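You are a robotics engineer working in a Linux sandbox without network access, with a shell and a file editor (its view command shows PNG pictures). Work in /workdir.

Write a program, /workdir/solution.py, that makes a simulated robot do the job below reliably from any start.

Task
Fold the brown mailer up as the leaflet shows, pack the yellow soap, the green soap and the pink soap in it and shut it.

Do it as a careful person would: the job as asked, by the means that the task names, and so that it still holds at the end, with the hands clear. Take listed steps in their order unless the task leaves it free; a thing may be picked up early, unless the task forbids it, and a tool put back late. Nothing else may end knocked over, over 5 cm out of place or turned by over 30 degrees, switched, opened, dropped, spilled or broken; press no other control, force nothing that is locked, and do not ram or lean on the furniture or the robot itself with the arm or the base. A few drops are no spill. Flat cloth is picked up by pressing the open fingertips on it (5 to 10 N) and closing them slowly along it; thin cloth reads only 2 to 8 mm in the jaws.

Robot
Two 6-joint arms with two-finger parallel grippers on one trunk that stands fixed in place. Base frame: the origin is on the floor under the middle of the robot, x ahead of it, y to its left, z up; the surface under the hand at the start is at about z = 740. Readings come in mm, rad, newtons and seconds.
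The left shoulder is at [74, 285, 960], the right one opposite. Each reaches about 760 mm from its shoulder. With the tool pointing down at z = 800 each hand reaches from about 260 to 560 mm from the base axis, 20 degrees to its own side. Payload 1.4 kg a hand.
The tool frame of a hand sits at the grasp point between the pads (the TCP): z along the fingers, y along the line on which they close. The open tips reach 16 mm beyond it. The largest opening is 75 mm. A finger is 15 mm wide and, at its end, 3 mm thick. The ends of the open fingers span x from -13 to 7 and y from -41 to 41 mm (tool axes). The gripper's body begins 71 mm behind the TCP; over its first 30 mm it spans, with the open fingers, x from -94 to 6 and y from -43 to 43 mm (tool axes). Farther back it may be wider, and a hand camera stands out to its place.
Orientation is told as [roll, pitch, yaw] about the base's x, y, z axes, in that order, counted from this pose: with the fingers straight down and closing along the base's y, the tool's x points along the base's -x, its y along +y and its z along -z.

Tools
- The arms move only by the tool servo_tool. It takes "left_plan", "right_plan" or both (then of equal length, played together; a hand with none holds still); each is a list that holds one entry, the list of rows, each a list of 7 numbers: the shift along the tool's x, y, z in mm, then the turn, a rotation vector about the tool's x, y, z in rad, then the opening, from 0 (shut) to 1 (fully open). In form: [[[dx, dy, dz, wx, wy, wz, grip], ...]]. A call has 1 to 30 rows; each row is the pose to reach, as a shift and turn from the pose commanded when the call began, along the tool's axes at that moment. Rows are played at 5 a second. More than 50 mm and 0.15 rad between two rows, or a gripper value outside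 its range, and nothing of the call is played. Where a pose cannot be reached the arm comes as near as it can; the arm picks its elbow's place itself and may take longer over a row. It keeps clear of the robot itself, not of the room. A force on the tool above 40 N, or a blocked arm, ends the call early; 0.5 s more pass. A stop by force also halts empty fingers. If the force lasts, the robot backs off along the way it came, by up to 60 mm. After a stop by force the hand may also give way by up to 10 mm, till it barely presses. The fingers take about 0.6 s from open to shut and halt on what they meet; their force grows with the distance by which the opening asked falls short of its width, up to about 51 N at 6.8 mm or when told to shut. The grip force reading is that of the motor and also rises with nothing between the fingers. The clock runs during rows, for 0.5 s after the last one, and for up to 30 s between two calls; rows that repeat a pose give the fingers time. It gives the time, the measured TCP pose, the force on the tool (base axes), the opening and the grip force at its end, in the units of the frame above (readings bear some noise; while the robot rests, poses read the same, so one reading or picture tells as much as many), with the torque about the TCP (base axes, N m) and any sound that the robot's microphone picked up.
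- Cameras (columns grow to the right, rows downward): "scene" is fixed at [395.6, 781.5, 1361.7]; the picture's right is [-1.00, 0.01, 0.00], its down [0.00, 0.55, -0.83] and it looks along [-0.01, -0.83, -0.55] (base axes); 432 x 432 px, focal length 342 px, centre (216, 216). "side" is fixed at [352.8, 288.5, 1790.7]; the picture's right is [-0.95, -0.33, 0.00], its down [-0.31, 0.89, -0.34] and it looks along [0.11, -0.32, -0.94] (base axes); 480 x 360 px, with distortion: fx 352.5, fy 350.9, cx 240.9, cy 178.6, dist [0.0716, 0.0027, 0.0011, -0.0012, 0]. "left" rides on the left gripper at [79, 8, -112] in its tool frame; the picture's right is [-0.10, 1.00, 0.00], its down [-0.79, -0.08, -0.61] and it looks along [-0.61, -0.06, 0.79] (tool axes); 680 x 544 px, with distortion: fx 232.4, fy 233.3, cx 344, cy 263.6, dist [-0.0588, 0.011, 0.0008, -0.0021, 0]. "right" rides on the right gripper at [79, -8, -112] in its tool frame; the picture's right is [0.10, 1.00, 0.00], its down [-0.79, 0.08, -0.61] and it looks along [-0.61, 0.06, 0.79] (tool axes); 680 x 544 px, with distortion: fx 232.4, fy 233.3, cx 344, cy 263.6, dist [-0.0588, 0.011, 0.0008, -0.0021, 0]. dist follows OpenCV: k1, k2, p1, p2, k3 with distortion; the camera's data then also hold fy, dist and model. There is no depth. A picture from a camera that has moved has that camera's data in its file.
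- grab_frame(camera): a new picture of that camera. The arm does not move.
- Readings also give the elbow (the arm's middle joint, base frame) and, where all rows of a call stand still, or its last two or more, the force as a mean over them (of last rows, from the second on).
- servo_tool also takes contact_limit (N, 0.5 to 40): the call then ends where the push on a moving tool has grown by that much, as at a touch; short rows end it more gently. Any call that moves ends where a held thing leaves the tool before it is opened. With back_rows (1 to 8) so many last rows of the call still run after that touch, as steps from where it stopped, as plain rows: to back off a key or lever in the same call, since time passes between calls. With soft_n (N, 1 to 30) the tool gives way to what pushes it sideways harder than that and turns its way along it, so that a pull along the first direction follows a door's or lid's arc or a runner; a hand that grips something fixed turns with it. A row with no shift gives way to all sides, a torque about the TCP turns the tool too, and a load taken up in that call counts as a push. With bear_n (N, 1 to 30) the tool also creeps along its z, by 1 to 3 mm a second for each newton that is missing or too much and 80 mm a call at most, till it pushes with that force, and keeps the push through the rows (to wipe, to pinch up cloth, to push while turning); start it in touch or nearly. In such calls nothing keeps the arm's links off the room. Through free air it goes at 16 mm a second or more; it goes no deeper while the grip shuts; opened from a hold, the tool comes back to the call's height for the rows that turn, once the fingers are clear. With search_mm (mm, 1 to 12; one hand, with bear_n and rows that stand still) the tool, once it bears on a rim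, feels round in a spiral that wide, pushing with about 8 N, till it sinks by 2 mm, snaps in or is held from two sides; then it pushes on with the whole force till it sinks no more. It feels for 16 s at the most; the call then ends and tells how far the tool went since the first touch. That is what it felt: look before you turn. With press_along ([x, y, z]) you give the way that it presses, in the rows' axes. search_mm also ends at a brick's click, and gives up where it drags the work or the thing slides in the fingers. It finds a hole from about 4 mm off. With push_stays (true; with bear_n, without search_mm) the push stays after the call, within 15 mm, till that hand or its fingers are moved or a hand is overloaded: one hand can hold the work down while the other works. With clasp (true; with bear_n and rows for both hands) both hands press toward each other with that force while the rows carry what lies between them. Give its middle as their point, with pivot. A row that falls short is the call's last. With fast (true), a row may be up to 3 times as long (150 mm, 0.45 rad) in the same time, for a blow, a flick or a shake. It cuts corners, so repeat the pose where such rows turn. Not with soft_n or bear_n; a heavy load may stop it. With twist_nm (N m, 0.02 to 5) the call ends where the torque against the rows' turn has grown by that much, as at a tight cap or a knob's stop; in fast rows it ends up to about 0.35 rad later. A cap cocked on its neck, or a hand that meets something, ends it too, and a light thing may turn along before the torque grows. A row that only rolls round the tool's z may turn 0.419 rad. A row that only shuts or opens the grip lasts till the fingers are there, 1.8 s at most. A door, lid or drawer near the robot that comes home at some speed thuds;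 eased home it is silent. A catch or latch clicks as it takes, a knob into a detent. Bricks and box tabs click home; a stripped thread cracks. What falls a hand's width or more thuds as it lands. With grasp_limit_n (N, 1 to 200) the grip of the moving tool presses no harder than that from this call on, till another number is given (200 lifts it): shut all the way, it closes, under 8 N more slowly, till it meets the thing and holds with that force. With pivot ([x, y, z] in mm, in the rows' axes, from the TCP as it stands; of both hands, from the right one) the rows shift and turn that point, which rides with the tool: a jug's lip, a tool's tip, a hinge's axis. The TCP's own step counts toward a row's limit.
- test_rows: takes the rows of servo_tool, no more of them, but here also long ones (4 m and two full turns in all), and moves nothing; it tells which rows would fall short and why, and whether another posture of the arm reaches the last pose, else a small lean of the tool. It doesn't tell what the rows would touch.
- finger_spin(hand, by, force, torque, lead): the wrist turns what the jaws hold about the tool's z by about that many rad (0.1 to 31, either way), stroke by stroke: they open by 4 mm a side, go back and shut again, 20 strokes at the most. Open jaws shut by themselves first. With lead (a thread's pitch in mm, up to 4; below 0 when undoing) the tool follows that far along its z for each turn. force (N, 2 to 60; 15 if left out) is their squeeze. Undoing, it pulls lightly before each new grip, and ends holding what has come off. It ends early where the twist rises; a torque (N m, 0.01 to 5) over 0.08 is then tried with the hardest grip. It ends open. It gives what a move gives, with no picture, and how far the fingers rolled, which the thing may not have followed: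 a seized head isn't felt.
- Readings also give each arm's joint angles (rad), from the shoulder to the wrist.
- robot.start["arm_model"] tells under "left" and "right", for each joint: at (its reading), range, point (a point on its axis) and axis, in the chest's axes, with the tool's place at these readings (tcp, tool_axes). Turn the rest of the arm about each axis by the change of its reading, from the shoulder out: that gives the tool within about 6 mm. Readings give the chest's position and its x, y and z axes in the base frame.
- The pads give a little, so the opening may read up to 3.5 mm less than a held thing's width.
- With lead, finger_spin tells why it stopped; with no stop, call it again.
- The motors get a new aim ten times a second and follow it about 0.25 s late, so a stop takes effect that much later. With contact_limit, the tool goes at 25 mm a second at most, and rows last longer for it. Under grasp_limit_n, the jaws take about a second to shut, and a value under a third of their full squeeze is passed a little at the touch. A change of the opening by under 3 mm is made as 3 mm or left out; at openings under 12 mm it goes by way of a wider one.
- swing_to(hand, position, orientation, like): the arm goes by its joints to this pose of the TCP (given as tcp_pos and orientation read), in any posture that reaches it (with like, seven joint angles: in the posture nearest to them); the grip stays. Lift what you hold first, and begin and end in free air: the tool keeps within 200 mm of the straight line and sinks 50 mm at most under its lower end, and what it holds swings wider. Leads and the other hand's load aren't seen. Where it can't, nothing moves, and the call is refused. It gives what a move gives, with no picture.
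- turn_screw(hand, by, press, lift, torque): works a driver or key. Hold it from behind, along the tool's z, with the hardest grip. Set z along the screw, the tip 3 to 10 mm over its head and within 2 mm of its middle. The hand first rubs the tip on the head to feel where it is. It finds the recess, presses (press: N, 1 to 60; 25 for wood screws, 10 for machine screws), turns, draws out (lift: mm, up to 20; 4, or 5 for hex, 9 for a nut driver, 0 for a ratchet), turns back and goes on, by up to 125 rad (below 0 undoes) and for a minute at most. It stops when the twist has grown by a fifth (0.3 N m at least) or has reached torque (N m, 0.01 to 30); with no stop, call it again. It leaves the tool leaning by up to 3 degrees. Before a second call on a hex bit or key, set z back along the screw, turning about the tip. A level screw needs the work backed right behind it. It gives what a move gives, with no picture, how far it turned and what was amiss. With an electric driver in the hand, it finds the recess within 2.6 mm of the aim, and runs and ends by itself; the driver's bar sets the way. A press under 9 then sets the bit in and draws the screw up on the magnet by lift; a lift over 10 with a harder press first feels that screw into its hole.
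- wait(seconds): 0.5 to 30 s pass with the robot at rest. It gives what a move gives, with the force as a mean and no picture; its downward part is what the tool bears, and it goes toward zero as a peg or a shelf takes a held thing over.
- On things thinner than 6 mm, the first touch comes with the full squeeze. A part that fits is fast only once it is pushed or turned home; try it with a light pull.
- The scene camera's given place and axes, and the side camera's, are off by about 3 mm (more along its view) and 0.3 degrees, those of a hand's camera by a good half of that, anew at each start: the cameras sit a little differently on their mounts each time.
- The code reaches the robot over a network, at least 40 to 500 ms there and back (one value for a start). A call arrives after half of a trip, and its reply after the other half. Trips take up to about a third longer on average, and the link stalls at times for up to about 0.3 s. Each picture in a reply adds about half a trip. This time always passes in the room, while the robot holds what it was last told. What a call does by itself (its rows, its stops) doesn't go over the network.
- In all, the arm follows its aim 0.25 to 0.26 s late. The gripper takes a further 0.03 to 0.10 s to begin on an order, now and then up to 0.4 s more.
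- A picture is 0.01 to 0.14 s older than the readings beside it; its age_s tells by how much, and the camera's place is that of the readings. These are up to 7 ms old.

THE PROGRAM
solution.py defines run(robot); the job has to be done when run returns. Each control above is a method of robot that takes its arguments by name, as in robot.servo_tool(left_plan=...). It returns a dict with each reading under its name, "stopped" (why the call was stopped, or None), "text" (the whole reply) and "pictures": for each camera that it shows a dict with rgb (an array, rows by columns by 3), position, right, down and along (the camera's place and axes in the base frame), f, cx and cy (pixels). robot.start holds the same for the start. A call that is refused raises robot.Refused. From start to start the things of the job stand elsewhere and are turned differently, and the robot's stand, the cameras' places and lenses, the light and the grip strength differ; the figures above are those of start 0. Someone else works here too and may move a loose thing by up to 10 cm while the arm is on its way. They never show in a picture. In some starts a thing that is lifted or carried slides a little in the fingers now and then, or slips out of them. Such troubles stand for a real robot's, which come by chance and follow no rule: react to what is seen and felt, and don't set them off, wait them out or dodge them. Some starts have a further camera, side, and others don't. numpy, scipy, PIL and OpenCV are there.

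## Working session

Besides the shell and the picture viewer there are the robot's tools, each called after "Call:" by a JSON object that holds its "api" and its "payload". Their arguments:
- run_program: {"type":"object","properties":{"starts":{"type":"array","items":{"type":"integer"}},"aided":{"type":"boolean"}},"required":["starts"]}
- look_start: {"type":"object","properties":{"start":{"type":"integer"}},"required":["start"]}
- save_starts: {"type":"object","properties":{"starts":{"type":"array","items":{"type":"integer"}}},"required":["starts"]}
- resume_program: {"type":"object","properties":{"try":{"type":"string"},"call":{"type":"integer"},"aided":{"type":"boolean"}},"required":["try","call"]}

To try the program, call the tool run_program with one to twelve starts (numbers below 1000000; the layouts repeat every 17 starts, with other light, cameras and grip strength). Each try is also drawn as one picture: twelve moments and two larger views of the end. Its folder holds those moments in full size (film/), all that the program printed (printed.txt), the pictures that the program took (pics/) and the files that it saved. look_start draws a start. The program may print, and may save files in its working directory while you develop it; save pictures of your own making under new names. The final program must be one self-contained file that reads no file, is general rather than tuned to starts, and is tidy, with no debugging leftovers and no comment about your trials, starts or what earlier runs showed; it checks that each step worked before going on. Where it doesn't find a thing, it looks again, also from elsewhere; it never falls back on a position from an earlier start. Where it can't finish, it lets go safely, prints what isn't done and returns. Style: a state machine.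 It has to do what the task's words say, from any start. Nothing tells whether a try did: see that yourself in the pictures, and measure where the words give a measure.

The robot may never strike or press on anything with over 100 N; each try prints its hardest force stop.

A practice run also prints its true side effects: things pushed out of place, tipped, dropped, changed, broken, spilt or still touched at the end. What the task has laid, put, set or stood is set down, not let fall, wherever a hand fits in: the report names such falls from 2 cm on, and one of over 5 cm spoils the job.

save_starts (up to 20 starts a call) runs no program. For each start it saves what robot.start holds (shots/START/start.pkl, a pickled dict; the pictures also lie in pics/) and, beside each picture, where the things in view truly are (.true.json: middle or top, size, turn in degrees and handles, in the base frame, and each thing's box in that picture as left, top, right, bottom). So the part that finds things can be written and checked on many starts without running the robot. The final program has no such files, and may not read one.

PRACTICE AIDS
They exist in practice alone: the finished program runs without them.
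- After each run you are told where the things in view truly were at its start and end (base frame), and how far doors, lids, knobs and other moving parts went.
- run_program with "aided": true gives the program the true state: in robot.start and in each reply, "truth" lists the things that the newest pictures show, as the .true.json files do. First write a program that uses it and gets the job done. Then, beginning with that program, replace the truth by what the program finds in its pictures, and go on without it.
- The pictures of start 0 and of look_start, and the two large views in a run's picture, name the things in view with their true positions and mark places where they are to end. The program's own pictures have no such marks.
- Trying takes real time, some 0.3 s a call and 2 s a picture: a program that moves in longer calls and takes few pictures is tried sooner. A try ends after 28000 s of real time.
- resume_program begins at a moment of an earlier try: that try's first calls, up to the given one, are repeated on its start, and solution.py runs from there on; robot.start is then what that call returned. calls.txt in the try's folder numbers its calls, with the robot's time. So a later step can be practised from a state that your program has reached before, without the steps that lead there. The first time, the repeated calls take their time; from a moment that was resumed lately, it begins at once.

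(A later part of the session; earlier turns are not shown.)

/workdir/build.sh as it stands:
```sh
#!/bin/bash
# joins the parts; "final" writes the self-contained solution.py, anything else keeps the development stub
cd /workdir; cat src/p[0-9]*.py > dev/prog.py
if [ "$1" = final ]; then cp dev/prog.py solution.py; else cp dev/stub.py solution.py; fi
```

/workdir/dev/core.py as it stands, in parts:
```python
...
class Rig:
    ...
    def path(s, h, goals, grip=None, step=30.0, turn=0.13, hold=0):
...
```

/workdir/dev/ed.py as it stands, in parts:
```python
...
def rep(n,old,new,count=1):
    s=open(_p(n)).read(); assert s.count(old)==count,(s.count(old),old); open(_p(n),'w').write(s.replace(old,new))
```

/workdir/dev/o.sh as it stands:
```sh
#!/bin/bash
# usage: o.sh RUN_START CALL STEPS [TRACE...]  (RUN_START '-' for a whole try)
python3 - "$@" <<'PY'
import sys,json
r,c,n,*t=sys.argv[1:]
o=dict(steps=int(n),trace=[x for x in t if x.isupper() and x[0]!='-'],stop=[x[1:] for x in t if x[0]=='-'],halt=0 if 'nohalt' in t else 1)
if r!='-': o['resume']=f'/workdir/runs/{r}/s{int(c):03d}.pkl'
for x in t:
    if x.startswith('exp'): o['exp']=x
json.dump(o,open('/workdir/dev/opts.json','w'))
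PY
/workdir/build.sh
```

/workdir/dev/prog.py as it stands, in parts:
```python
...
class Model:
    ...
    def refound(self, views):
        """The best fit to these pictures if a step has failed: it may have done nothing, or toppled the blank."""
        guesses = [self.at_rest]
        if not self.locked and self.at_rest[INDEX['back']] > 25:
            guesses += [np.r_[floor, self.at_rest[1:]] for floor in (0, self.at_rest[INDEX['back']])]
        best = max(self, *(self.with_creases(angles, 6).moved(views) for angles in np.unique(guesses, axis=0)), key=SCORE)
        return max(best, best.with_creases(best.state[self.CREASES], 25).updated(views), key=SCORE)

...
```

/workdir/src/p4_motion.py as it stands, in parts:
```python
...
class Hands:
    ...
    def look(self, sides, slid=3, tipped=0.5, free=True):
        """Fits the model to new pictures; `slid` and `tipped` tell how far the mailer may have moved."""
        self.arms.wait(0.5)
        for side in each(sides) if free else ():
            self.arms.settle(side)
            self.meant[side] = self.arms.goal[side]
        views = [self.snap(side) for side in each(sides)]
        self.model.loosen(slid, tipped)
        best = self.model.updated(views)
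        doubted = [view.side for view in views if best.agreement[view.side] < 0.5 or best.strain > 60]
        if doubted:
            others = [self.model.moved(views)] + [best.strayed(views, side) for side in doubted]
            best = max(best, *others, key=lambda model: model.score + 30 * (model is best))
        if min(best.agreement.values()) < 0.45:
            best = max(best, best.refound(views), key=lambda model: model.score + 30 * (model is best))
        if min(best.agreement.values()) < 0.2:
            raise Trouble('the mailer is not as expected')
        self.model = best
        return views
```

```bash
cd /workdir; sed -n 1,528p src/p3_sight.py | sed -n 150,528p
```

```text
        inside = (panel_at(stencil @ turn(EZ, yaw)) != 255).astype(np.float32)
        ring = cv2.dilate(inside, np.ones((9, 9))) - inside
        score = mean_under(card - 2 * mat, inside) + mean_under(mat - card, ring)
        best = np.unravel_index(score.argmax(), score.shape)
        found.append((on_table(*grid[best][:2], yaw), score[best] / 2))
    return max(found, key=lambda item: item[1])


def on_mat(views, x, y, half_x, half_y):
    """The share of the table round (x, y) that some picture shows as bare mat."""
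    grid = mesh(x + np.arange(-half_x, half_x + 1, 5), y + np.arange(-half_y, half_y + 1, 5), TABLE)
    return np.max([view.spread_out(view.mat, grid) for view in views], axis=0).mean()


def both_ways(soap):
    return soap, soap @ pose(turn(EZ, 180))


def in_mailer(place, points):
    return (np.abs(apply(inv(place), points)[..., :2]) < (EAR_X, WALL_Y)).all(-1)


def spot_soap(view, name, place):
    """The likeliest pose for a soap on the mat or in the mailer at `place`, and how well it fits (1 at best).

    A soap is known by its two coloured ends and the pale label between them.
    """
    grid = mesh(np.arange(180, 760, 3.0), np.arange(-560, 560, 3.0), TABLE + SOAP_SIZE[2])
    tint, vivid, pale, mat = (view.spread_out(image, grid) for image in (*view.coloured(name), view.pale, view.mat))
    free = np.maximum(mat, in_mailer(place, grid))
    stencil, found = mesh(*[np.arange(-60, 61, 3.0)] * 2, 0), []
    for yaw in range(-180, 0, 10):
        x, y, _ = np.moveaxis(stencil @ turn(EZ, yaw), -1, 0)
        label, *ends = ((np.abs(x) < 19) & (np.abs(y - at) < half) for at, half in ((0, 17), (-27, 4), (27, 4)))
        score, label_tint = mean_under(pale, label), mean_under(tint, label)
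        for end in ends:
            score *= mean_under(vivid, end) * np.clip(2.2 - 2.6 * label_tint / (mean_under(tint, end) + 0.001), 0, 1)
        ring = np.abs(np.maximum(np.abs(x) - 21, np.abs(y) - 32) - 12) < 6
        score = np.cbrt(np.abs(score)) * np.minimum(1, 0.2 + 2 * mean_under(free, ring))
        score *= np.clip(1.1 - 3 * mean_under(mat, label), 0, 1)
        best = np.unravel_index(score.argmax(), score.shape)
        found.append((on_table(*grid[best][:2], yaw, TABLE), score[best]))
    return max(found, key=lambda item: item[1])


def fit_soap(view, guess):
    """A soap's pose (origin under its middle, y pointing away), from where its outline meets the mat."""
    near = np.zeros_like(view.hidden)
    cv2.fillConvexPoly(near, cv2.convexHull(view.project(apply(guess, SOAP_CORNERS * (1.3, 1.2, 1.2))).astype(np.int32)), 1)
    body = cv2.morphologyEx((~view.mat).astype(np.uint8), cv2.MORPH_OPEN, np.ones((3, 3))) & near
    rims = cv2.findContours(body, cv2.RETR_EXTERNAL, cv2.CHAIN_APPROX_NONE)[0]
    rim = max(rims, key=len, default=np.zeros((0, 1, 2), int))[:, 0]
    rim = rim[cv2.dilate(view.mat.astype(np.uint8), np.ones((3, 3)))[rim[:, 1], rim[:, 0]] > 0]
    if len(rim) < 20:
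        return guess
    flat, distance, to_camera = view.flatten(rim[::1 + len(rim) // 100]), norm(guess[:3, 3] - view.eye), inv(view.place)

    def place(x):
        return pose(rotv(vec(x[4], x[5], 0) * 0.02) @ rotv(EZ * x[2] * 0.02) @ guess[:3, :3], guess[:3, 3] + x[[0, 1, 3]])

    def misfit(x):
        corners = apply(to_camera @ place(x), SOAP_CORNERS)
        sides = ConvexHull(corners[:, :2] / corners[:, 2:]).equations
        doubt = (5, 5, 5, 3, 0.5, 0.5) if view.side else (5, 5, 5, 0.1, 0.02, 0.02)
        return np.r_[(flat @ sides[:, :2].T + sides[:, 2]).max(1) * distance, x / doubt]

    soap = place(least_squares(misfit, np.zeros(6), loss='soft_l1', max_nfev=30).x)
    return max(both_ways(soap), key=lambda way: way[0, 1])


def find_soaps(view, names, place, least=0.8):
    """The poses of those of the named soaps that a picture shows."""
    spots = {name: spot_soap(view, name, place) for name in names}
    return {name: fit_soap(view, guess) for name, (guess, fit) in spots.items() if fit > least}


# ------------------------------------------------------------------------------ following the mailer

Edges = namedtuple('Edges', 'panel point pixel normal offset weight')
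SCORE = attrgetter('score')


def visible_rim(view, frames, shown):
    """Of the rim samples in `shown`, those that a camera should see: cut edges, and creases that are bent.

    Returns their panels, places, pixels, normals and scales, whether card lies beyond them, and
    whether the picture is sure to get darker across them.
    """
    own, other = frames[RIM_PANEL], frames[RIM_NEXT]
    point = np.einsum('nij,nj->ni', own[:, :3, :3], RIM_POINT) + own[:, :3, 3]
    out, onward = (np.einsum('nij,nj->ni', frame[:, :3, :3], RIM_OUT) for frame in (own, other))
    along, distance = np.cross(own[:, :3, 2], out), norm(view.eye - point, axis=1)
    sight = (view.eye - point) / distance[:, None]
    facing, other_facing = dots(own[:, :3, 2], sight), dots(other[:, :3, 2], sight)
    face, other_face = own[:, :3, 2] * np.sign(facing)[:, None], other[:, :3, 2] * np.sign(other_facing)[:, None]
    crease, bend = RIM_NEXT != RIM_PANEL, dots(out, onward)
    outline = crease & (facing * other_facing < 0)
    in_front = outline & (dots(onward, face) > 0)  # the panel beyond the crease hides this one
    face[in_front], facing[in_front], out[in_front] = other_face[in_front], other_facing[in_front], -onward[in_front]
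    both_seen, brow = crease & ~outline, np.cross(along, sight)
    brow *= (np.sign(dots(brow, out)) / np.maximum(norm(brow, axis=1), 0.01))[:, None]
    mitre = (face + other_face) / np.clip(1 + dots(face, other_face), 1, 2)[:, None]
    point = point + HALF * np.where(outline[:, None], brow, np.where(both_seen[:, None], mitre, face))

    def hits(points):
        t = cast(frames, view.eye, points)
        t[RIM_PANEL, np.arange(len(points))] = t[RIM_NEXT, np.arange(len(points))] = np.inf
        return t.min(0)

    pixel, normal, scale = view.normals(point, along, out)
    good = shown & (hits(point) > 1 - 1 / distance) & (np.abs(facing) > 0.12) & (scale > 0.12)
    good &= (view.depth(point) > 0.4 * distance) & (pixel > 3).all(1) & (pixel + 4 < view.hidden.shape[::-1]).all(1)
    good &= ~crease | np.where(outline, bend < cos(12), (bend < cos(30)) & (np.abs(other_facing) > 0.2) & (RIM_PANEL != 0))
    on_card = np.isfinite(hits(point + 5 * out)) | both_seen | ((RIM_PANEL == 0) & ~crease)
    cut_shows = ~crease & (dots(out, sight) * view.focal[0] / distance * 2 * HALF > 0.8)
    return [a[good] for a in (RIM_PANEL, point, pixel, normal, scale, on_card, cut_shows)]


def find_edges(view, frames, shown, reach):
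    """For each visible edge of the model, the four likeliest edges of the picture within `reach` pixels."""
    panel, point, pixel, normal, scale, on_card, cut_shows = visible_rim(view, frames, shown)
    if not len(panel):
        return Edges(panel, point, pixel, normal, np.zeros((0, 4)), np.zeros((0, 4)))
    steps = np.arange(-reach - 4, reach + 4.01, 0.5)
    line = pixel[:, None] + normal[:, None] * steps[:, None]
    aside = (normal[:, ::-1] * (-1, 1) * np.clip(scale, 0.6, 2)[:, None])[:, None]
    colour = sum(sample(view.colour, line + k * aside) for k in (-1, 0, 1)) / 3
    red, blue = colour[..., 0], colour[..., 2]
    warmth = (red - blue) / (red + blue + 20)
    level = np.maximum(red[:, 3:-13], red[:, 13:-3]) + 25
    drop, chill = (-2 * gaussian_filter1d(tone, 1.2, axis=1, order=1)[:, 8:-8] / level
                   for tone in (red - 0.35 * blue, 0.55 * (red - blue)))
    to_mat = np.clip((0.02 - np.minimum(warmth[:, 13:-3], warmth[:, 16:])) / 0.08, 0, 1)
    score = np.where(on_card[:, None], np.where(cut_shows[:, None], drop, 0.7 * np.abs(drop)),
                     np.maximum(drop, chill) * (0.4 + 1.6 * to_mat))
    score = score * np.clip((warmth[:, 3:-13] - 0.03) / 0.08, 0, 1)
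    free = cv2.dilate(sample(view.hidden, line, 1), np.ones((1, 9)))[:, 8:-8] == 0
    peak = np.zeros_like(free)
    peak[:, 1:-1] = (score[:, 1:-1] >= score[:, :-2]) & (score[:, 1:-1] > score[:, 2:])
    score = np.sqrt(np.clip(score / 0.15, 0, 1)) * (free & peak & (score > 0.02))
    best, seen = np.argsort(-score, axis=1)[:, :4], free[:, free.shape[1] // 2]
    return Edges(*(a[seen] for a in (panel, point, pixel, normal, steps[8:-8][best], np.take_along_axis(score, best, 1))))


def cover(view, frames):
    """How much card and how much mat a picture shows where the model has card, in cells of 4 by 4 pixels."""
    mask = np.zeros(view.hidden[::4, ::4].shape, np.uint8)
    for frame, outline in zip(frames, OUTLINE):
        corners = apply(frame, outline)
        corners = corners[view.depth(corners) > 0.3 * norm(corners - view.eye, axis=1)]
        if len(corners) > 2:
            cv2.fillPoly(mask, [np.round(view.project(corners) * 4).astype(np.int32)], 1, shift=4)
    mask = cv2.erode(mask, np.ones((2, 2))) > 0
    return view.card[::4, ::4][mask].sum(), view.mat[::4, ::4][mask].sum()


class Model:
    """What is known of the mailer and of the hands' true places, with its covariance.

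    The state holds the mailer's place and its turn about x, y and z, the creases' angles, and for each
    arm two errors of its readings: one that stays (an offset at each joint, and a shift of the whole arm),
    and one that comes and goes as the arm moves (a shift and a turn in the tool's frame).
    """

    CREASES = slice(6, 6 + COUNT)
    STEADY = {RIGHT: np.arange(9) + 6 + COUNT, LEFT: np.arange(9) + 15 + COUNT}
    PASSING = {RIGHT: np.arange(6) + 24 + COUNT, LEFT: np.arange(6) + 30 + COUNT}
    STEADY_SD, PASSING_SD = vec(0.6, 0.6, 0.9, 3.5, 3, 3.5, 4, 4, 4), vec(2, 2, 1.6, 0.6, 0.6, 0.5)

    def __init__(self, place):
        self.state = np.zeros(36 + COUNT)
        self.spread = np.diag(np.r_[np.ones(6 + COUNT), [*self.STEADY_SD] * 2, [*self.PASSING_SD] * 2] ** 2)
        for side in BOTH:  # in mid reach, the shift about cancels what the offsets do to the fingertips
            tie = np.eye(len(self.state))
            moves = arm_rates(side, pose(TOOL_DOWN, (400, -200 * side, 820)), np.zeros(3))[0]
            tie[np.ix_(self.STEADY[side][6:], self.STEADY[side][:6])] = -rad(moves.T)
            self.spread = tie @ self.spread @ tie.T
        self.first_spread = self.spread.copy()
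        self.shown = np.ones(len(RIM_POINT), bool)
        self.locked = {}
        self.at_rest = np.zeros(COUNT)  # the creases' angles when the hands were last clear
        self.agreement, self.score, self.strain = {}, 0.0, 0.0
        self.put(place, 5, 2)
        self.loosen(0, 0.5)

    def copy(self):
        return copy.deepcopy(self)

    @property
    def place(self):
        return pose(rotv(rad(vec(*self.state[3:5], 0))) @ turn(EZ, self.state[5]), self.state[:3])

    @property
    def frames(self):
        return panel_frames(self.place, self.state[self.CREASES])

    def angle(self, name):
        return self.state[6 + INDEX[name]]

    def doubt(self, name):
        return np.sqrt(self.spread[6 + INDEX[name], 6 + INDEX[name]])

    def errors(self, side):
        steady, passing = self.state[self.STEADY[side]], self.state[self.PASSING[side]]
        return pose(None, steady[6:]), rad(steady[:6]), pose(rotv(rad(passing[3:])), passing[:3])

    def truly(self, side, reading):
        """Where a tool truly is that reads this pose."""
        shift, offsets, passing = self.errors(side)
        return shift @ arm_bent(side, reading, offsets) @ passing

    def as_read(self, side, T):
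        """What a tool reads that is truly at this pose."""
        shift, offsets, passing = self.errors(side)
        return arm_bent(side, inv(shift) @ T @ inv(passing), -offsets)

    def reset(self, index, value, sd):
        self.state[index], self.spread[index], self.spread[:, index] = value, 0, 0
        self.spread[index, index] = np.square(sd)

    def expect(self, name, angle, sd=6):
        self.reset(6 + INDEX[name], angle, sd)

    def put(self, place, shift_sd, turn_sd):
        self.reset([0, 1, 5], (*place[:2, 3], yaw_of(place)), (shift_sd, shift_sd, turn_sd))

    def lock(self, side):
        """A side wall has clicked home: its creases stay as they are, and its ears are out of sight."""
        self.locked |= {'floor': 0, 'front': 90, 'back': 90, ('front_ear', side): 91, ('back_ear', side): 91,
                        ('outer', side): 89.6, ('top', side): 81.5, ('inner', side): 98.5}
        for ear in (INDEX['front_ear', side], INDEX['back_ear', side]):
            self.shown &= (RIM_PANEL != ear) & (RIM_NEXT != ear)
        self.loosen(0, 0.5)

    def cover_floor(self):
        """Soaps hide the foot of the walls from within."""
        self.shown &= ((RIM_PANEL != 0) | (RIM_NEXT != 0)) & (np.abs(RIM_POINT[:, 0]) < 212)

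    def hand_moved(self, side, amount):
        """The passing error fades, and a new one takes its place; `amount` is about 1 for a long move."""
        index, kept = self.PASSING[side], np.exp(-amount)
        self.state[index] *= kept
        self.spread[index] *= kept
        self.spread[:, index] *= kept
        self.spread[index, index] += (1 - kept ** 2) * self.PASSING_SD ** 2

    def loosen(self, slid, tipped):
        """Allows for what may have happened since the last look: a slide in mm, and a tilt in degrees."""
        index = [0, 1, 5]
        self.spread[index, index] += vec(slid, slid, 0.4 * slid) ** 2
        self.reset([2, 3, 4], (TABLE + HALF, 0, 0), (1.2 * tipped, tipped, tipped))
        index = np.arange(7, 6 + COUNT)
        self.spread[index, index] += np.clip(36 - self.spread[index, index], 0, 2.25)
        for name, angle in self.locked.items():
            self.expect(name, angle, 1)
        if self.angle('floor') < 8:
            self.expect('floor', 0, 1e-3)
        for side in BOTH:
            self.hand_moved(side, 0.02)
            self.unlearn(side, 0.004)

    def unlearn(self, side, share):
        """Doubts a hand's steady error again, by this share of the doubt that there was at first."""
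        block = np.ix_(self.STEADY[side], self.STEADY[side])
        self.spread[block] += share * self.first_spread[block]

    def aim(self, view):
        """Puts a hand's camera where the model has it."""
        view.place = self.truly(view.side, view.reading) @ view.mount

    def jacobian(self, view, frames, edges):
        """How the edges move across the picture, in pixels for a unit of each part of the state."""
        pull, J = view.gradient(edges.point, edges.normal), np.zeros((len(edges.point), len(self.state)))
        axes = np.einsum('kij,kj->ki', frames[:, :3, :3], AXIS)
        pivots = np.einsum('kij,kj->ki', frames[:, :3, :3], PIVOT) + frames[:, :3, 3]
        hand = self.truly(view.side, view.reading)
        moves, turns = arm_rates(view.side, view.reading, np.zeros(3))
        twist = np.cross(edges.point - hand[:3, 3], pull)
        J[:, :3], J[:, 3:6] = pull, rad(np.cross(edges.point - self.state[:3], pull))
        J[:, self.CREASES] = rad(dots(np.cross(edges.point[:, None] - pivots, pull[:, None]), axes)) * MOVES[edges.panel]
        J[:, self.STEADY[view.side]] = -np.hstack([rad(pull @ moves.T + twist @ turns.T), pull])
        J[:, self.PASSING[view.side]] = -np.hstack([pull @ hand[:3, :3], rad(twist) @ hand[:3, :3]])
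        return J

    def fitted(self, views, reaches, start=None):
        """The model after these pictures: fitted to their edges from `start`, within ever fewer pixels."""
        new, certainty = self.copy(), np.linalg.inv(self.spread)
        new.state = (self.state if start is None else start).copy()
        for reach in reaches:
            frames, rows = new.frames, []
            for view in views:
                new.aim(view)
                edges = find_edges(view, frames, self.shown, reach)
                rows.append((new.jacobian(view, frames, edges), edges.offset, edges.weight))
            J, offset, weight = (np.vstack(part) for part in zip(*rows))
            change = np.zeros(len(self.state))
            for width in np.geomspace(0.7 * reach, max(0.8, 0.2 * reach), 6):
                likeness = weight * np.exp(-0.5 * ((offset - (J @ change)[:, None]) / width) ** 2)
                share = weight * likeness / (likeness.sum(1, keepdims=True) + 0.15) / max(4, width ** 2)
                new.spread = np.linalg.inv(J.T * share.sum(1) @ J + certainty)
                change = new.spread @ (J.T @ dots(share, offset) + certainty @ (self.state - new.state))
            new.state += change
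        new.judge(views)
        strain = new.state - self.state
        new.strain = strain @ certainty @ strain
        new.score -= 0.5 * new.strain
        return new

    def judge(self, views):
        """Scores the model against pictures, by its edges and by the card and the mat under its outline."""
        frames, self.agreement, self.score = self.frames, {}, 0.0
        for view in views:
            self.aim(view)
            edges = find_edges(view, frames, self.shown, 3)
            found, sought = (edges.weight * (np.abs(edges.offset) <= 1.5)).max(1, initial=0).sum(), len(edges.panel)
            card, mat = cover(view, frames)
            self.score += found - 0.35 * sought + (card - 2 * mat) / 35
            self.agreement[view.side] = found / (sought + 10) - 2 * mat / (card + mat + 1)

    def updated(self, views):
        """The best fit to these pictures, tried from several places and from several angles of each doubtful crease."""
        def better(best, start, reaches=(10, 6, 4, 3)):
            return max(best, self.fitted(views, reaches, start), key=SCORE)

        best = better(self.fitted(views, (24, 16, 10, 6, 4, 3)), self.state)
        for i in (0, 1, 5):
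            for sign in (-1.6, 1.6):
                best = better(best, self.state + sign * self.spread[i] / np.sqrt(self.spread[i, i]))
        for name, i in INDEX.items():
            if self.doubt(name) > 8:
                step = 6 if name in ('back', 'lid') else 14
                for angle in self.angle(name) + np.arange(-2.2 * self.doubt(name), 2.2 * self.doubt(name), step):
                    if -30 < angle < 175 and abs(angle - best.angle(name)) > step / 2:
                        best = better(best, np.where(np.arange(len(self.state)) == 6 + i, angle, best.state))
        return better(best, best.state, (6, 4, 3))

    def strayed(self, views, side):
        """The best fit to these pictures if one hand may be unusually far from its reading."""
        wide, index = self.copy(), self.PASSING[side]
        wide.spread[index, index] += (5 * self.PASSING_SD) ** 2
        wide.unlearn(side, 0.3)
        starts = [wide.state + sign * wide.spread[i] / np.sqrt(wide.spread[i, i]) for i in index[:5] for sign in (-2, 2)]
        return max((wide.fitted(views, (24, 16, 10, 6, 4, 3), start) for start in starts), key=SCORE)

    def with_creases(self, angles, sd):
        """A copy in which the creases that are not locked are expected at these angles."""
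        new = self.copy()
        for name in INDEX.keys() - self.locked.keys():
            new.expect(name, angles[INDEX[name]], sd)
        return new

    def refound(self, views):
        """The best fit to these pictures if a step has failed: it may have done nothing, or toppled the blank."""
        guesses = [self.at_rest]
        if not self.locked and self.at_rest[INDEX['back']] > 25:
            guesses += [np.r_[floor, self.at_rest[1:]] for floor in (0, self.at_rest[INDEX['back']])]
        best = max(self, *(self.with_creases(angles, 6).moved(views) for angles in np.unique(guesses, axis=0)), key=SCORE)
        return max(best, best.with_creases(best.state[self.CREASES], 25).updated(views), key=SCORE)

    def moved(self, views):
        """The best fit to these pictures if the mailer may have been moved by as much as 12 cm."""
        for view in views:
            self.aim(view)
        frames, centre = inv(self.place) @ self.frames, self.state[[0, 1, 5]]

        def covered(spot):
            return sum(np.dot(cover(view, on_table(*spot) @ frames), (1, -1)) for view in views)

        spots = [centre + (x, y, yaw) for x in range(-120, 121, 30) for y in range(-120, 121, 30) for yaw in (-24, 0, 24)]
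        fits = []
        for spot in sorted(spots, key=covered)[-3:]:
            for size in (1, 1, 0.5, 0.5, 0.25, 0.25):
                spot = max([spot, *(spot + size * np.vstack([np.eye(3), -np.eye(3)]) * (16, 16, 9))], key=covered)
            moved = self.copy()
            moved.put(on_table(*spot), 10, 5)
            fits.append(moved.updated(views))
        return max(fits, key=SCORE)
```

```bash
cd /workdir; cat dev/refit.py; cat dev/harness.py
```

```text
"""refit.py RUN n [n2]: runs Hands.look's fit again on saved views"""
import sys,pickle; sys.path.insert(0,'/workdir/dev')
from harness import *
def load(run,n):
    d=pickle.load(open(f'/workdir/runs/{run}/d{n:03d}.pkl','rb')); v=View(d['pic'],d['side']); v.reading,v.mount=d['reading'],d['mount']
    v.hidden=np.unpackbits(d['hidden'])[:v.hidden.size].reshape(v.hidden.shape)
    for m in (v.mat,v.card,v.pale): m&=v.hidden==0
    return d,v
def show(t,x,true={}): print(t,x.state[:6],[round(float(v),2) for v in x.agreement.values()],round(x.score),round(x.strain),*[f'{short(n)}={true.get(n,0):.0f}~{x.angle(n):.0f}' for n in INDEX if (n in true or n=='floor') and abs(x.angle(n)-true.get(n,0))>6])
def refit(run,ns,rest=None):
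    L=[load(run,n) for n in ns]; d=L[0][0]; h=Hands.__new__(Hands); h.model=d['before'].copy(); vs={v.side:v for _,v in L}
    if rest: h.model.at_rest=load(run,int(rest))[0]['after'].state[Model.CREASES].copy()
    class A: wait=staticmethod(lambda t:None)
    h.arms=A; h.snap=vs.get; t=time.time()
    try: h.look(tuple(vs),**{**d['k'],'free':False})
    except Trouble as e: print(e)
    show(f"{time.time()-t:.0f}s true {d['box']['centre']} {d['box']['yaw']} tilt {d['box']['tilt']} |",h.model,d['true']); return h.model
if __name__=='__main__':
    for a in sys.argv[2:]: refit(sys.argv[1],list(map(int,a.split('@')[0].split(','))),*a.split('@')[1:])
"""Development wrapper: logs, dumps and resumes."""
import sys,os,pickle,json,time,traceback; sys.path[:0]=['/workdir/dev']
import numpy as np, prog
from prog import *
from PIL import Image
np.set_printoptions(precision=1,suppress=True,linewidth=200)
TN={'front wall':'front','back wall':'back','lid':'lid','tuck flap':'tuck'}
for s_,k_ in (('left',-1),('right',1)):
    for a_,b_ in (('front ear','front_ear'),('back ear','back_ear'),('lid wing','wing'),('outer wall','outer'),('wall top','top'),('inner wall','inner')): TN[s_+' '+a_]=(b_,k_)
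def short(k): return k if isinstance(k,str) else {'front_ear':'fe','back_ear':'be','wing':'w','outer':'o','top':'t','inner':'i'}[k[0]]+'LR'[k[1]>0]
def log(*a):
    with open('log.txt','a') as f: print(*a,file=f)
def overlay(v,m):
    m.aim(v); im=np.clip(v.colour,0,255).astype(np.uint8); e=find_edges(v,m.frames,m.shown,3)
    for p,g in zip(e.pixel,(e.weight*(abs(e.offset)<=1.5)).max(1,initial=0)): im[int(round(p[1])),int(round(p[0]))]=(0,255,0) if g>.3 else (255,0,0)
    return im
class Spy:
    def __init__(s,robot): s.r=robot; s.start=robot.start; s.Refused=robot.Refused; s.n=0; s.truth={}; s.true={}
    def __getattr__(s,name):
        def f(**k):
            s.n+=1; r=getattr(s.r,name)(**k)
            if 'truth' in r:
                s.truth={t['name'].replace('brown mailer ',''):t for t in r['truth']}
                s.true={TN[n]:t['now'] for n,t in s.truth.items() if n in TN}
            for line in r['text'].split('\n'):
                if not line.startswith(('stops so','left_','right_','time_s','chest','taken','left joints allow','right joints allow')) or 'short' in line: log('     >',s.n,line[:190])
            return r
        return f
class Dev(Job):
    nv=0; opts={}
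    def ts(s,all=False):
        R=s.robot; m=R.truth.get('brown mailer'); out=''
        if m: out=f"box({m['centre'][0]:.0f},{m['centre'][1]:.0f},{m['yaw']:.0f})"+(f" tilt{m['tilt']}" if m['tilt'] else '')
        for n in INDEX:
            e=s.model.angle(n); t=R.true.get(n)
            if n=='floor': out+=f' floor~{e:.0f}'*int(abs(e)>1); continue
            if t is None:
                if not R.true and abs(e)>3 and n not in s.model.locked: out+=f' {short(n)}~{e:.0f}'
            elif abs(e-t)>(7 if n in s.model.locked else 4): out+=f' {short(n)}={t:.0f}~{e:.0f}'
            elif n not in s.model.locked and abs(t)>3 and (all or abs(t-s.told.get(n,0))>3): out+=f' {short(n)}={t:.0f}'
            if t is not None: s.told[n]=t
        return out
    def snap(s,side):
        pic=s.picture(SIDE_NAME[side]); v=s.view_of(pic,side); v.pic=pic; s.shots.append(v); return v
    def look(s,sides,**k):
        s.shots=[]; before=s.model.copy(); goal=dict(s.arms.goal)
        try: return super().look(sides,**k)
        finally:
            m=s.model; txt=''
            for v in s.shots:
                Image.fromarray(overlay(v,m)).save(f'v{s.nv:03d}.jpg',quality=92); h=v.side
                pickle.dump(dict(pic=v.pic,side=h,reading=v.reading,mount=v.mount,hidden=np.packbits(v.hidden),before=before,after=m,k=k,true=s.robot.true,box=s.robot.truth.get('brown mailer')),open(f'd{s.nv:03d}.pkl','wb'))
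                jump=np.linalg.norm(apply(inv(m.place)@m.truly(h,v.reading),TIP)-apply(inv(before.place)@before.truly(h,v.reading),TIP))
                txt+=f" v{s.nv} {'LR'[h>0]}{apply(s.real(h),TIP).round().astype(int)} lag{np.linalg.norm(v.reading[:3,3]-goal[h][:3,3]):.0f} jump{jump:.0f}"; s.nv+=1
            log(f'  {sys._getframe(1).f_code.co_name[:14]}',txt,'ag'+'/'.join(f'{a*100:.0f}' for a in m.agreement.values())+f' st{m.strain:.0f}',s.ts(sys._getframe(1).f_code.co_name=='survey'))
    def move(s,sides,*w,**k):
        try: return super().move(sides,*w,**k)
        finally:
            if s.state in s.opts.get('trace',()):
                h=each(sides)[0]; v=s.snap(h); Image.fromarray(np.clip(v.colour,0,255).astype(np.uint8)).save(f'v{s.nv:03d}.jpg',quality=92); s.nv+=1; F=lambda h:(s.model.place[:3,:3].T@s.arms.reply[SIDE_NAME[h]+'_wrist_force']*(h,1,1)).round().astype(int)
                log(f'     L{sys._getframe(1).f_lineno} v{s.nv-1}',*[f"{'LR'[h>0]}{apply(s.real(h),TIP).round().astype(int)} F{F(h)} w{s.arms.width(h):.0f}" for h in each(sides)],s.truestr())
    def jaws(s,h,g,**k):
        super().jaws(h,g,**k)
        if g==0: open('widths.txt','a').write(f"{s.state} {[s.arms.width(x) for x in each(h)]}\n")
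    def truestr(s):
        R=s.robot; m=R.truth.get('brown mailer'); out=f"box({m['centre'][0]:.0f},{m['centre'][1]:.0f},{m['yaw']:.0f})"+(f" tilt{m['tilt']}" if m['tilt'] else '') if m else ''
        for n,t in R.true.items():
            if abs(t-s.told.get(n,0))>2: out+=f' {short(n)}={t:.0f}'; s.told[n]=t
        return out
    def carry_out(s,state,subject):
        d={k:v for k,v in s.__dict__.items() if k not in ('robot','shots')}; R=s.robot; s.arms.robot=None; s.tries[(state,*subject)]-=1
        pickle.dump(d,open(f's{R.n:03d}.pkl','wb')); s.arms.robot=R; s.tries[(state,*subject)]+=1; s.state=state.name
        log(f"== {state.name} {subject} call {R.n} t={s.arms.reply['time_s']:.0f}")
        if state.name in s.opts.get('stop',()) or sum(s.tries.values())>s.n0+s.opts.get('steps',999): raise SystemExit
        super().carry_out(state,subject)
    def note_trouble(s,state,trouble):
        log('  !! TROUBLE',repr(sys.exc_info()[1]),[f.lineno for f in traceback.extract_tb(sys.exc_info()[2])][1:3])
        if s.opts.get('halt'): Image.fromarray(s.picture('scene')['rgb']).save(f'v{s.nv:03d}.jpg'); s.shots=[]; log('  ',s.truestr()); raise SystemExit
        super().note_trouble(state,trouble)
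def run(robot):
    opts=json.load(open('/workdir/dev/opts.json')); R=Spy(robot); job=Dev.__new__(Dev); job.told={}; job.shots=[]; job.state=''
    if 'resume' in opts:
        job.__dict__.update(pickle.load(open(opts['resume'],'rb'))); job.robot=job.arms.robot=R; R.n=int(opts['resume'][-7:-4]); job.nv=0; job.told={}
        R.start=dict(pictures=dict.fromkeys(job.cams))
    else: job.__init__(R); job.cams=list(robot.start['pictures'])
    if not hasattr(job.model,'at_rest'): job.model.at_rest=job.model.state[Model.CREASES].copy()
    if 'resume' in opts: job.tries=Counter(); job.troubled=getattr(job,'troubled',False)
    spot=prog.spot_soap
    def spy(view,name,place):
        g,f=spot(view,name,place); t=R.truth.get(name+' soap'); d=norm(g[:2,3]-t['centre'][:2]) if t else 999; who=sys._getframe(2).f_code.co_name+sys._getframe(3).f_code.co_name
        if (d>60 and f>.75) or (d<60 and f<.85 and ('see_soap' in who or in_mailer(place,g[:3,3]))): log(f'  ~ {name[0]}{f*100:.0f} off{d:.0f}'+('in' if in_mailer(place,g[:3,3]) else ''))
        return g,f
    prog.spot_soap=spy
    job.opts=opts; job.n0=sum(job.tries.values())
    try:
        if 'exp' in opts: __import__(opts['exp']).go(job)
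        else: job.run(); log('END',job.decide())
    except SystemExit: log('stopped')
    except Exception: log(traceback.format_exc())
```

```bash
cd /workdir; cat > /tmp/e.py <<'E'
import sys; sys.path.insert(0,'/workdir/dev')
from ed import *
rep('p4_motion',"""        if min(best.agreement.values()) < 0.45:
            best = max(best, best.refound(views), key=lambda model: model.score + 30 * (model is best))
""","""        if min(best.agreement.values()) < 0.38:
            best = max(best, best.refound(views), key=lambda model: model.score + 70 * (model is best))
""",1)
E
cat dev/ed.py; python3 /tmp/e.py; dev/o.sh - 0 34 nohalt; grep -n "0.38" src/p4_motion.py
```

```text
"""ed(part, start_marker, end_marker, new) replaces from start_marker up to (not including) end_marker; rep(part, old, new)."""
import glob
def _p(n): return glob.glob(f'/workdir/src/p{n}_*.py')[0]
def ed(n,a,b,new):
    s=open(_p(n)).read(); assert s.count(a)==1,(s.count(a),a); i=s.index(a); j=s.index(b,i+1) if b else len(s); open(_p(n),'w').write(s[:i]+new+s[j:])
def rep(n,old,new,count=1):
    s=open(_p(n)).read(); assert s.count(old)==count,(s.count(old),old); open(_p(n),'w').write(s.replace(old,new))Traceback (most recent call last):
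  File "/tmp/e.py", line 3, in <module>
    rep('p4_motion',"""        if min(best.agreement.values()) < 0.45:
    ~~~^^^^^^^^^^^^^^^^^^^^^^^^^^^^^^^^^^^^^^^^^^^^^^^^^^^^^^^^^^^^^^^
                best = max(best, best.refound(views), key=lambda model: model.score + 30 * (model is best))
                ^^^^^^^^^^^^^^^^^^^^^^^^^^^^^^^^^^^^^^^^^^^^^^^^^^^^^^^^^^^^^^^^^^^^^^^^^^^^^^^^^^^^^^^^^^^
    ""","""        if min(best.agreement.values()) < 0.38:
    ^^^^^^^^^^^^^^^^^^^^^^^^^^^^^^^^^^^^^^^^^^^^^^^^^^^^^^
                best = max(best, best.refound(views), key=lambda model: model.score + 70 * (model is best))
                ^^^^^^^^^^^^^^^^^^^^^^^^^^^^^^^^^^^^^^^^^^^^^^^^^^^^^^^^^^^^^^^^^^^^^^^^^^^^^^^^^^^^^^^^^^^
    """,1)
    ^^^^^^
  File "/workdir/dev/ed.py", line 7, in rep
    s=open(_p(n)).read(); assert s.count(old)==count,(s.count(old),old); open(_p(n),'w').write(s.replace(old,new))
           ~~^^^
  File "/workdir/dev/ed.py", line 3, in _p
    def _p(n): return glob.glob(f'/workdir/src/p{n}_*.py')[0]
                      ~~~~~~~~~~~~~~~~~~~~~~~~~~~~~~~~~~~~^^^
IndexError: list index out of range
```

```bash
cd /workdir; sed -i "s/rep('p4_motion'/rep(4/" /tmp/e.py; python3 /tmp/e.py; dev/o.sh - 0 34 nohalt; grep -n "0.38" src/p4_motion.py
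```

```text
226:        if min(best.agreement.values()) < 0.38:
```

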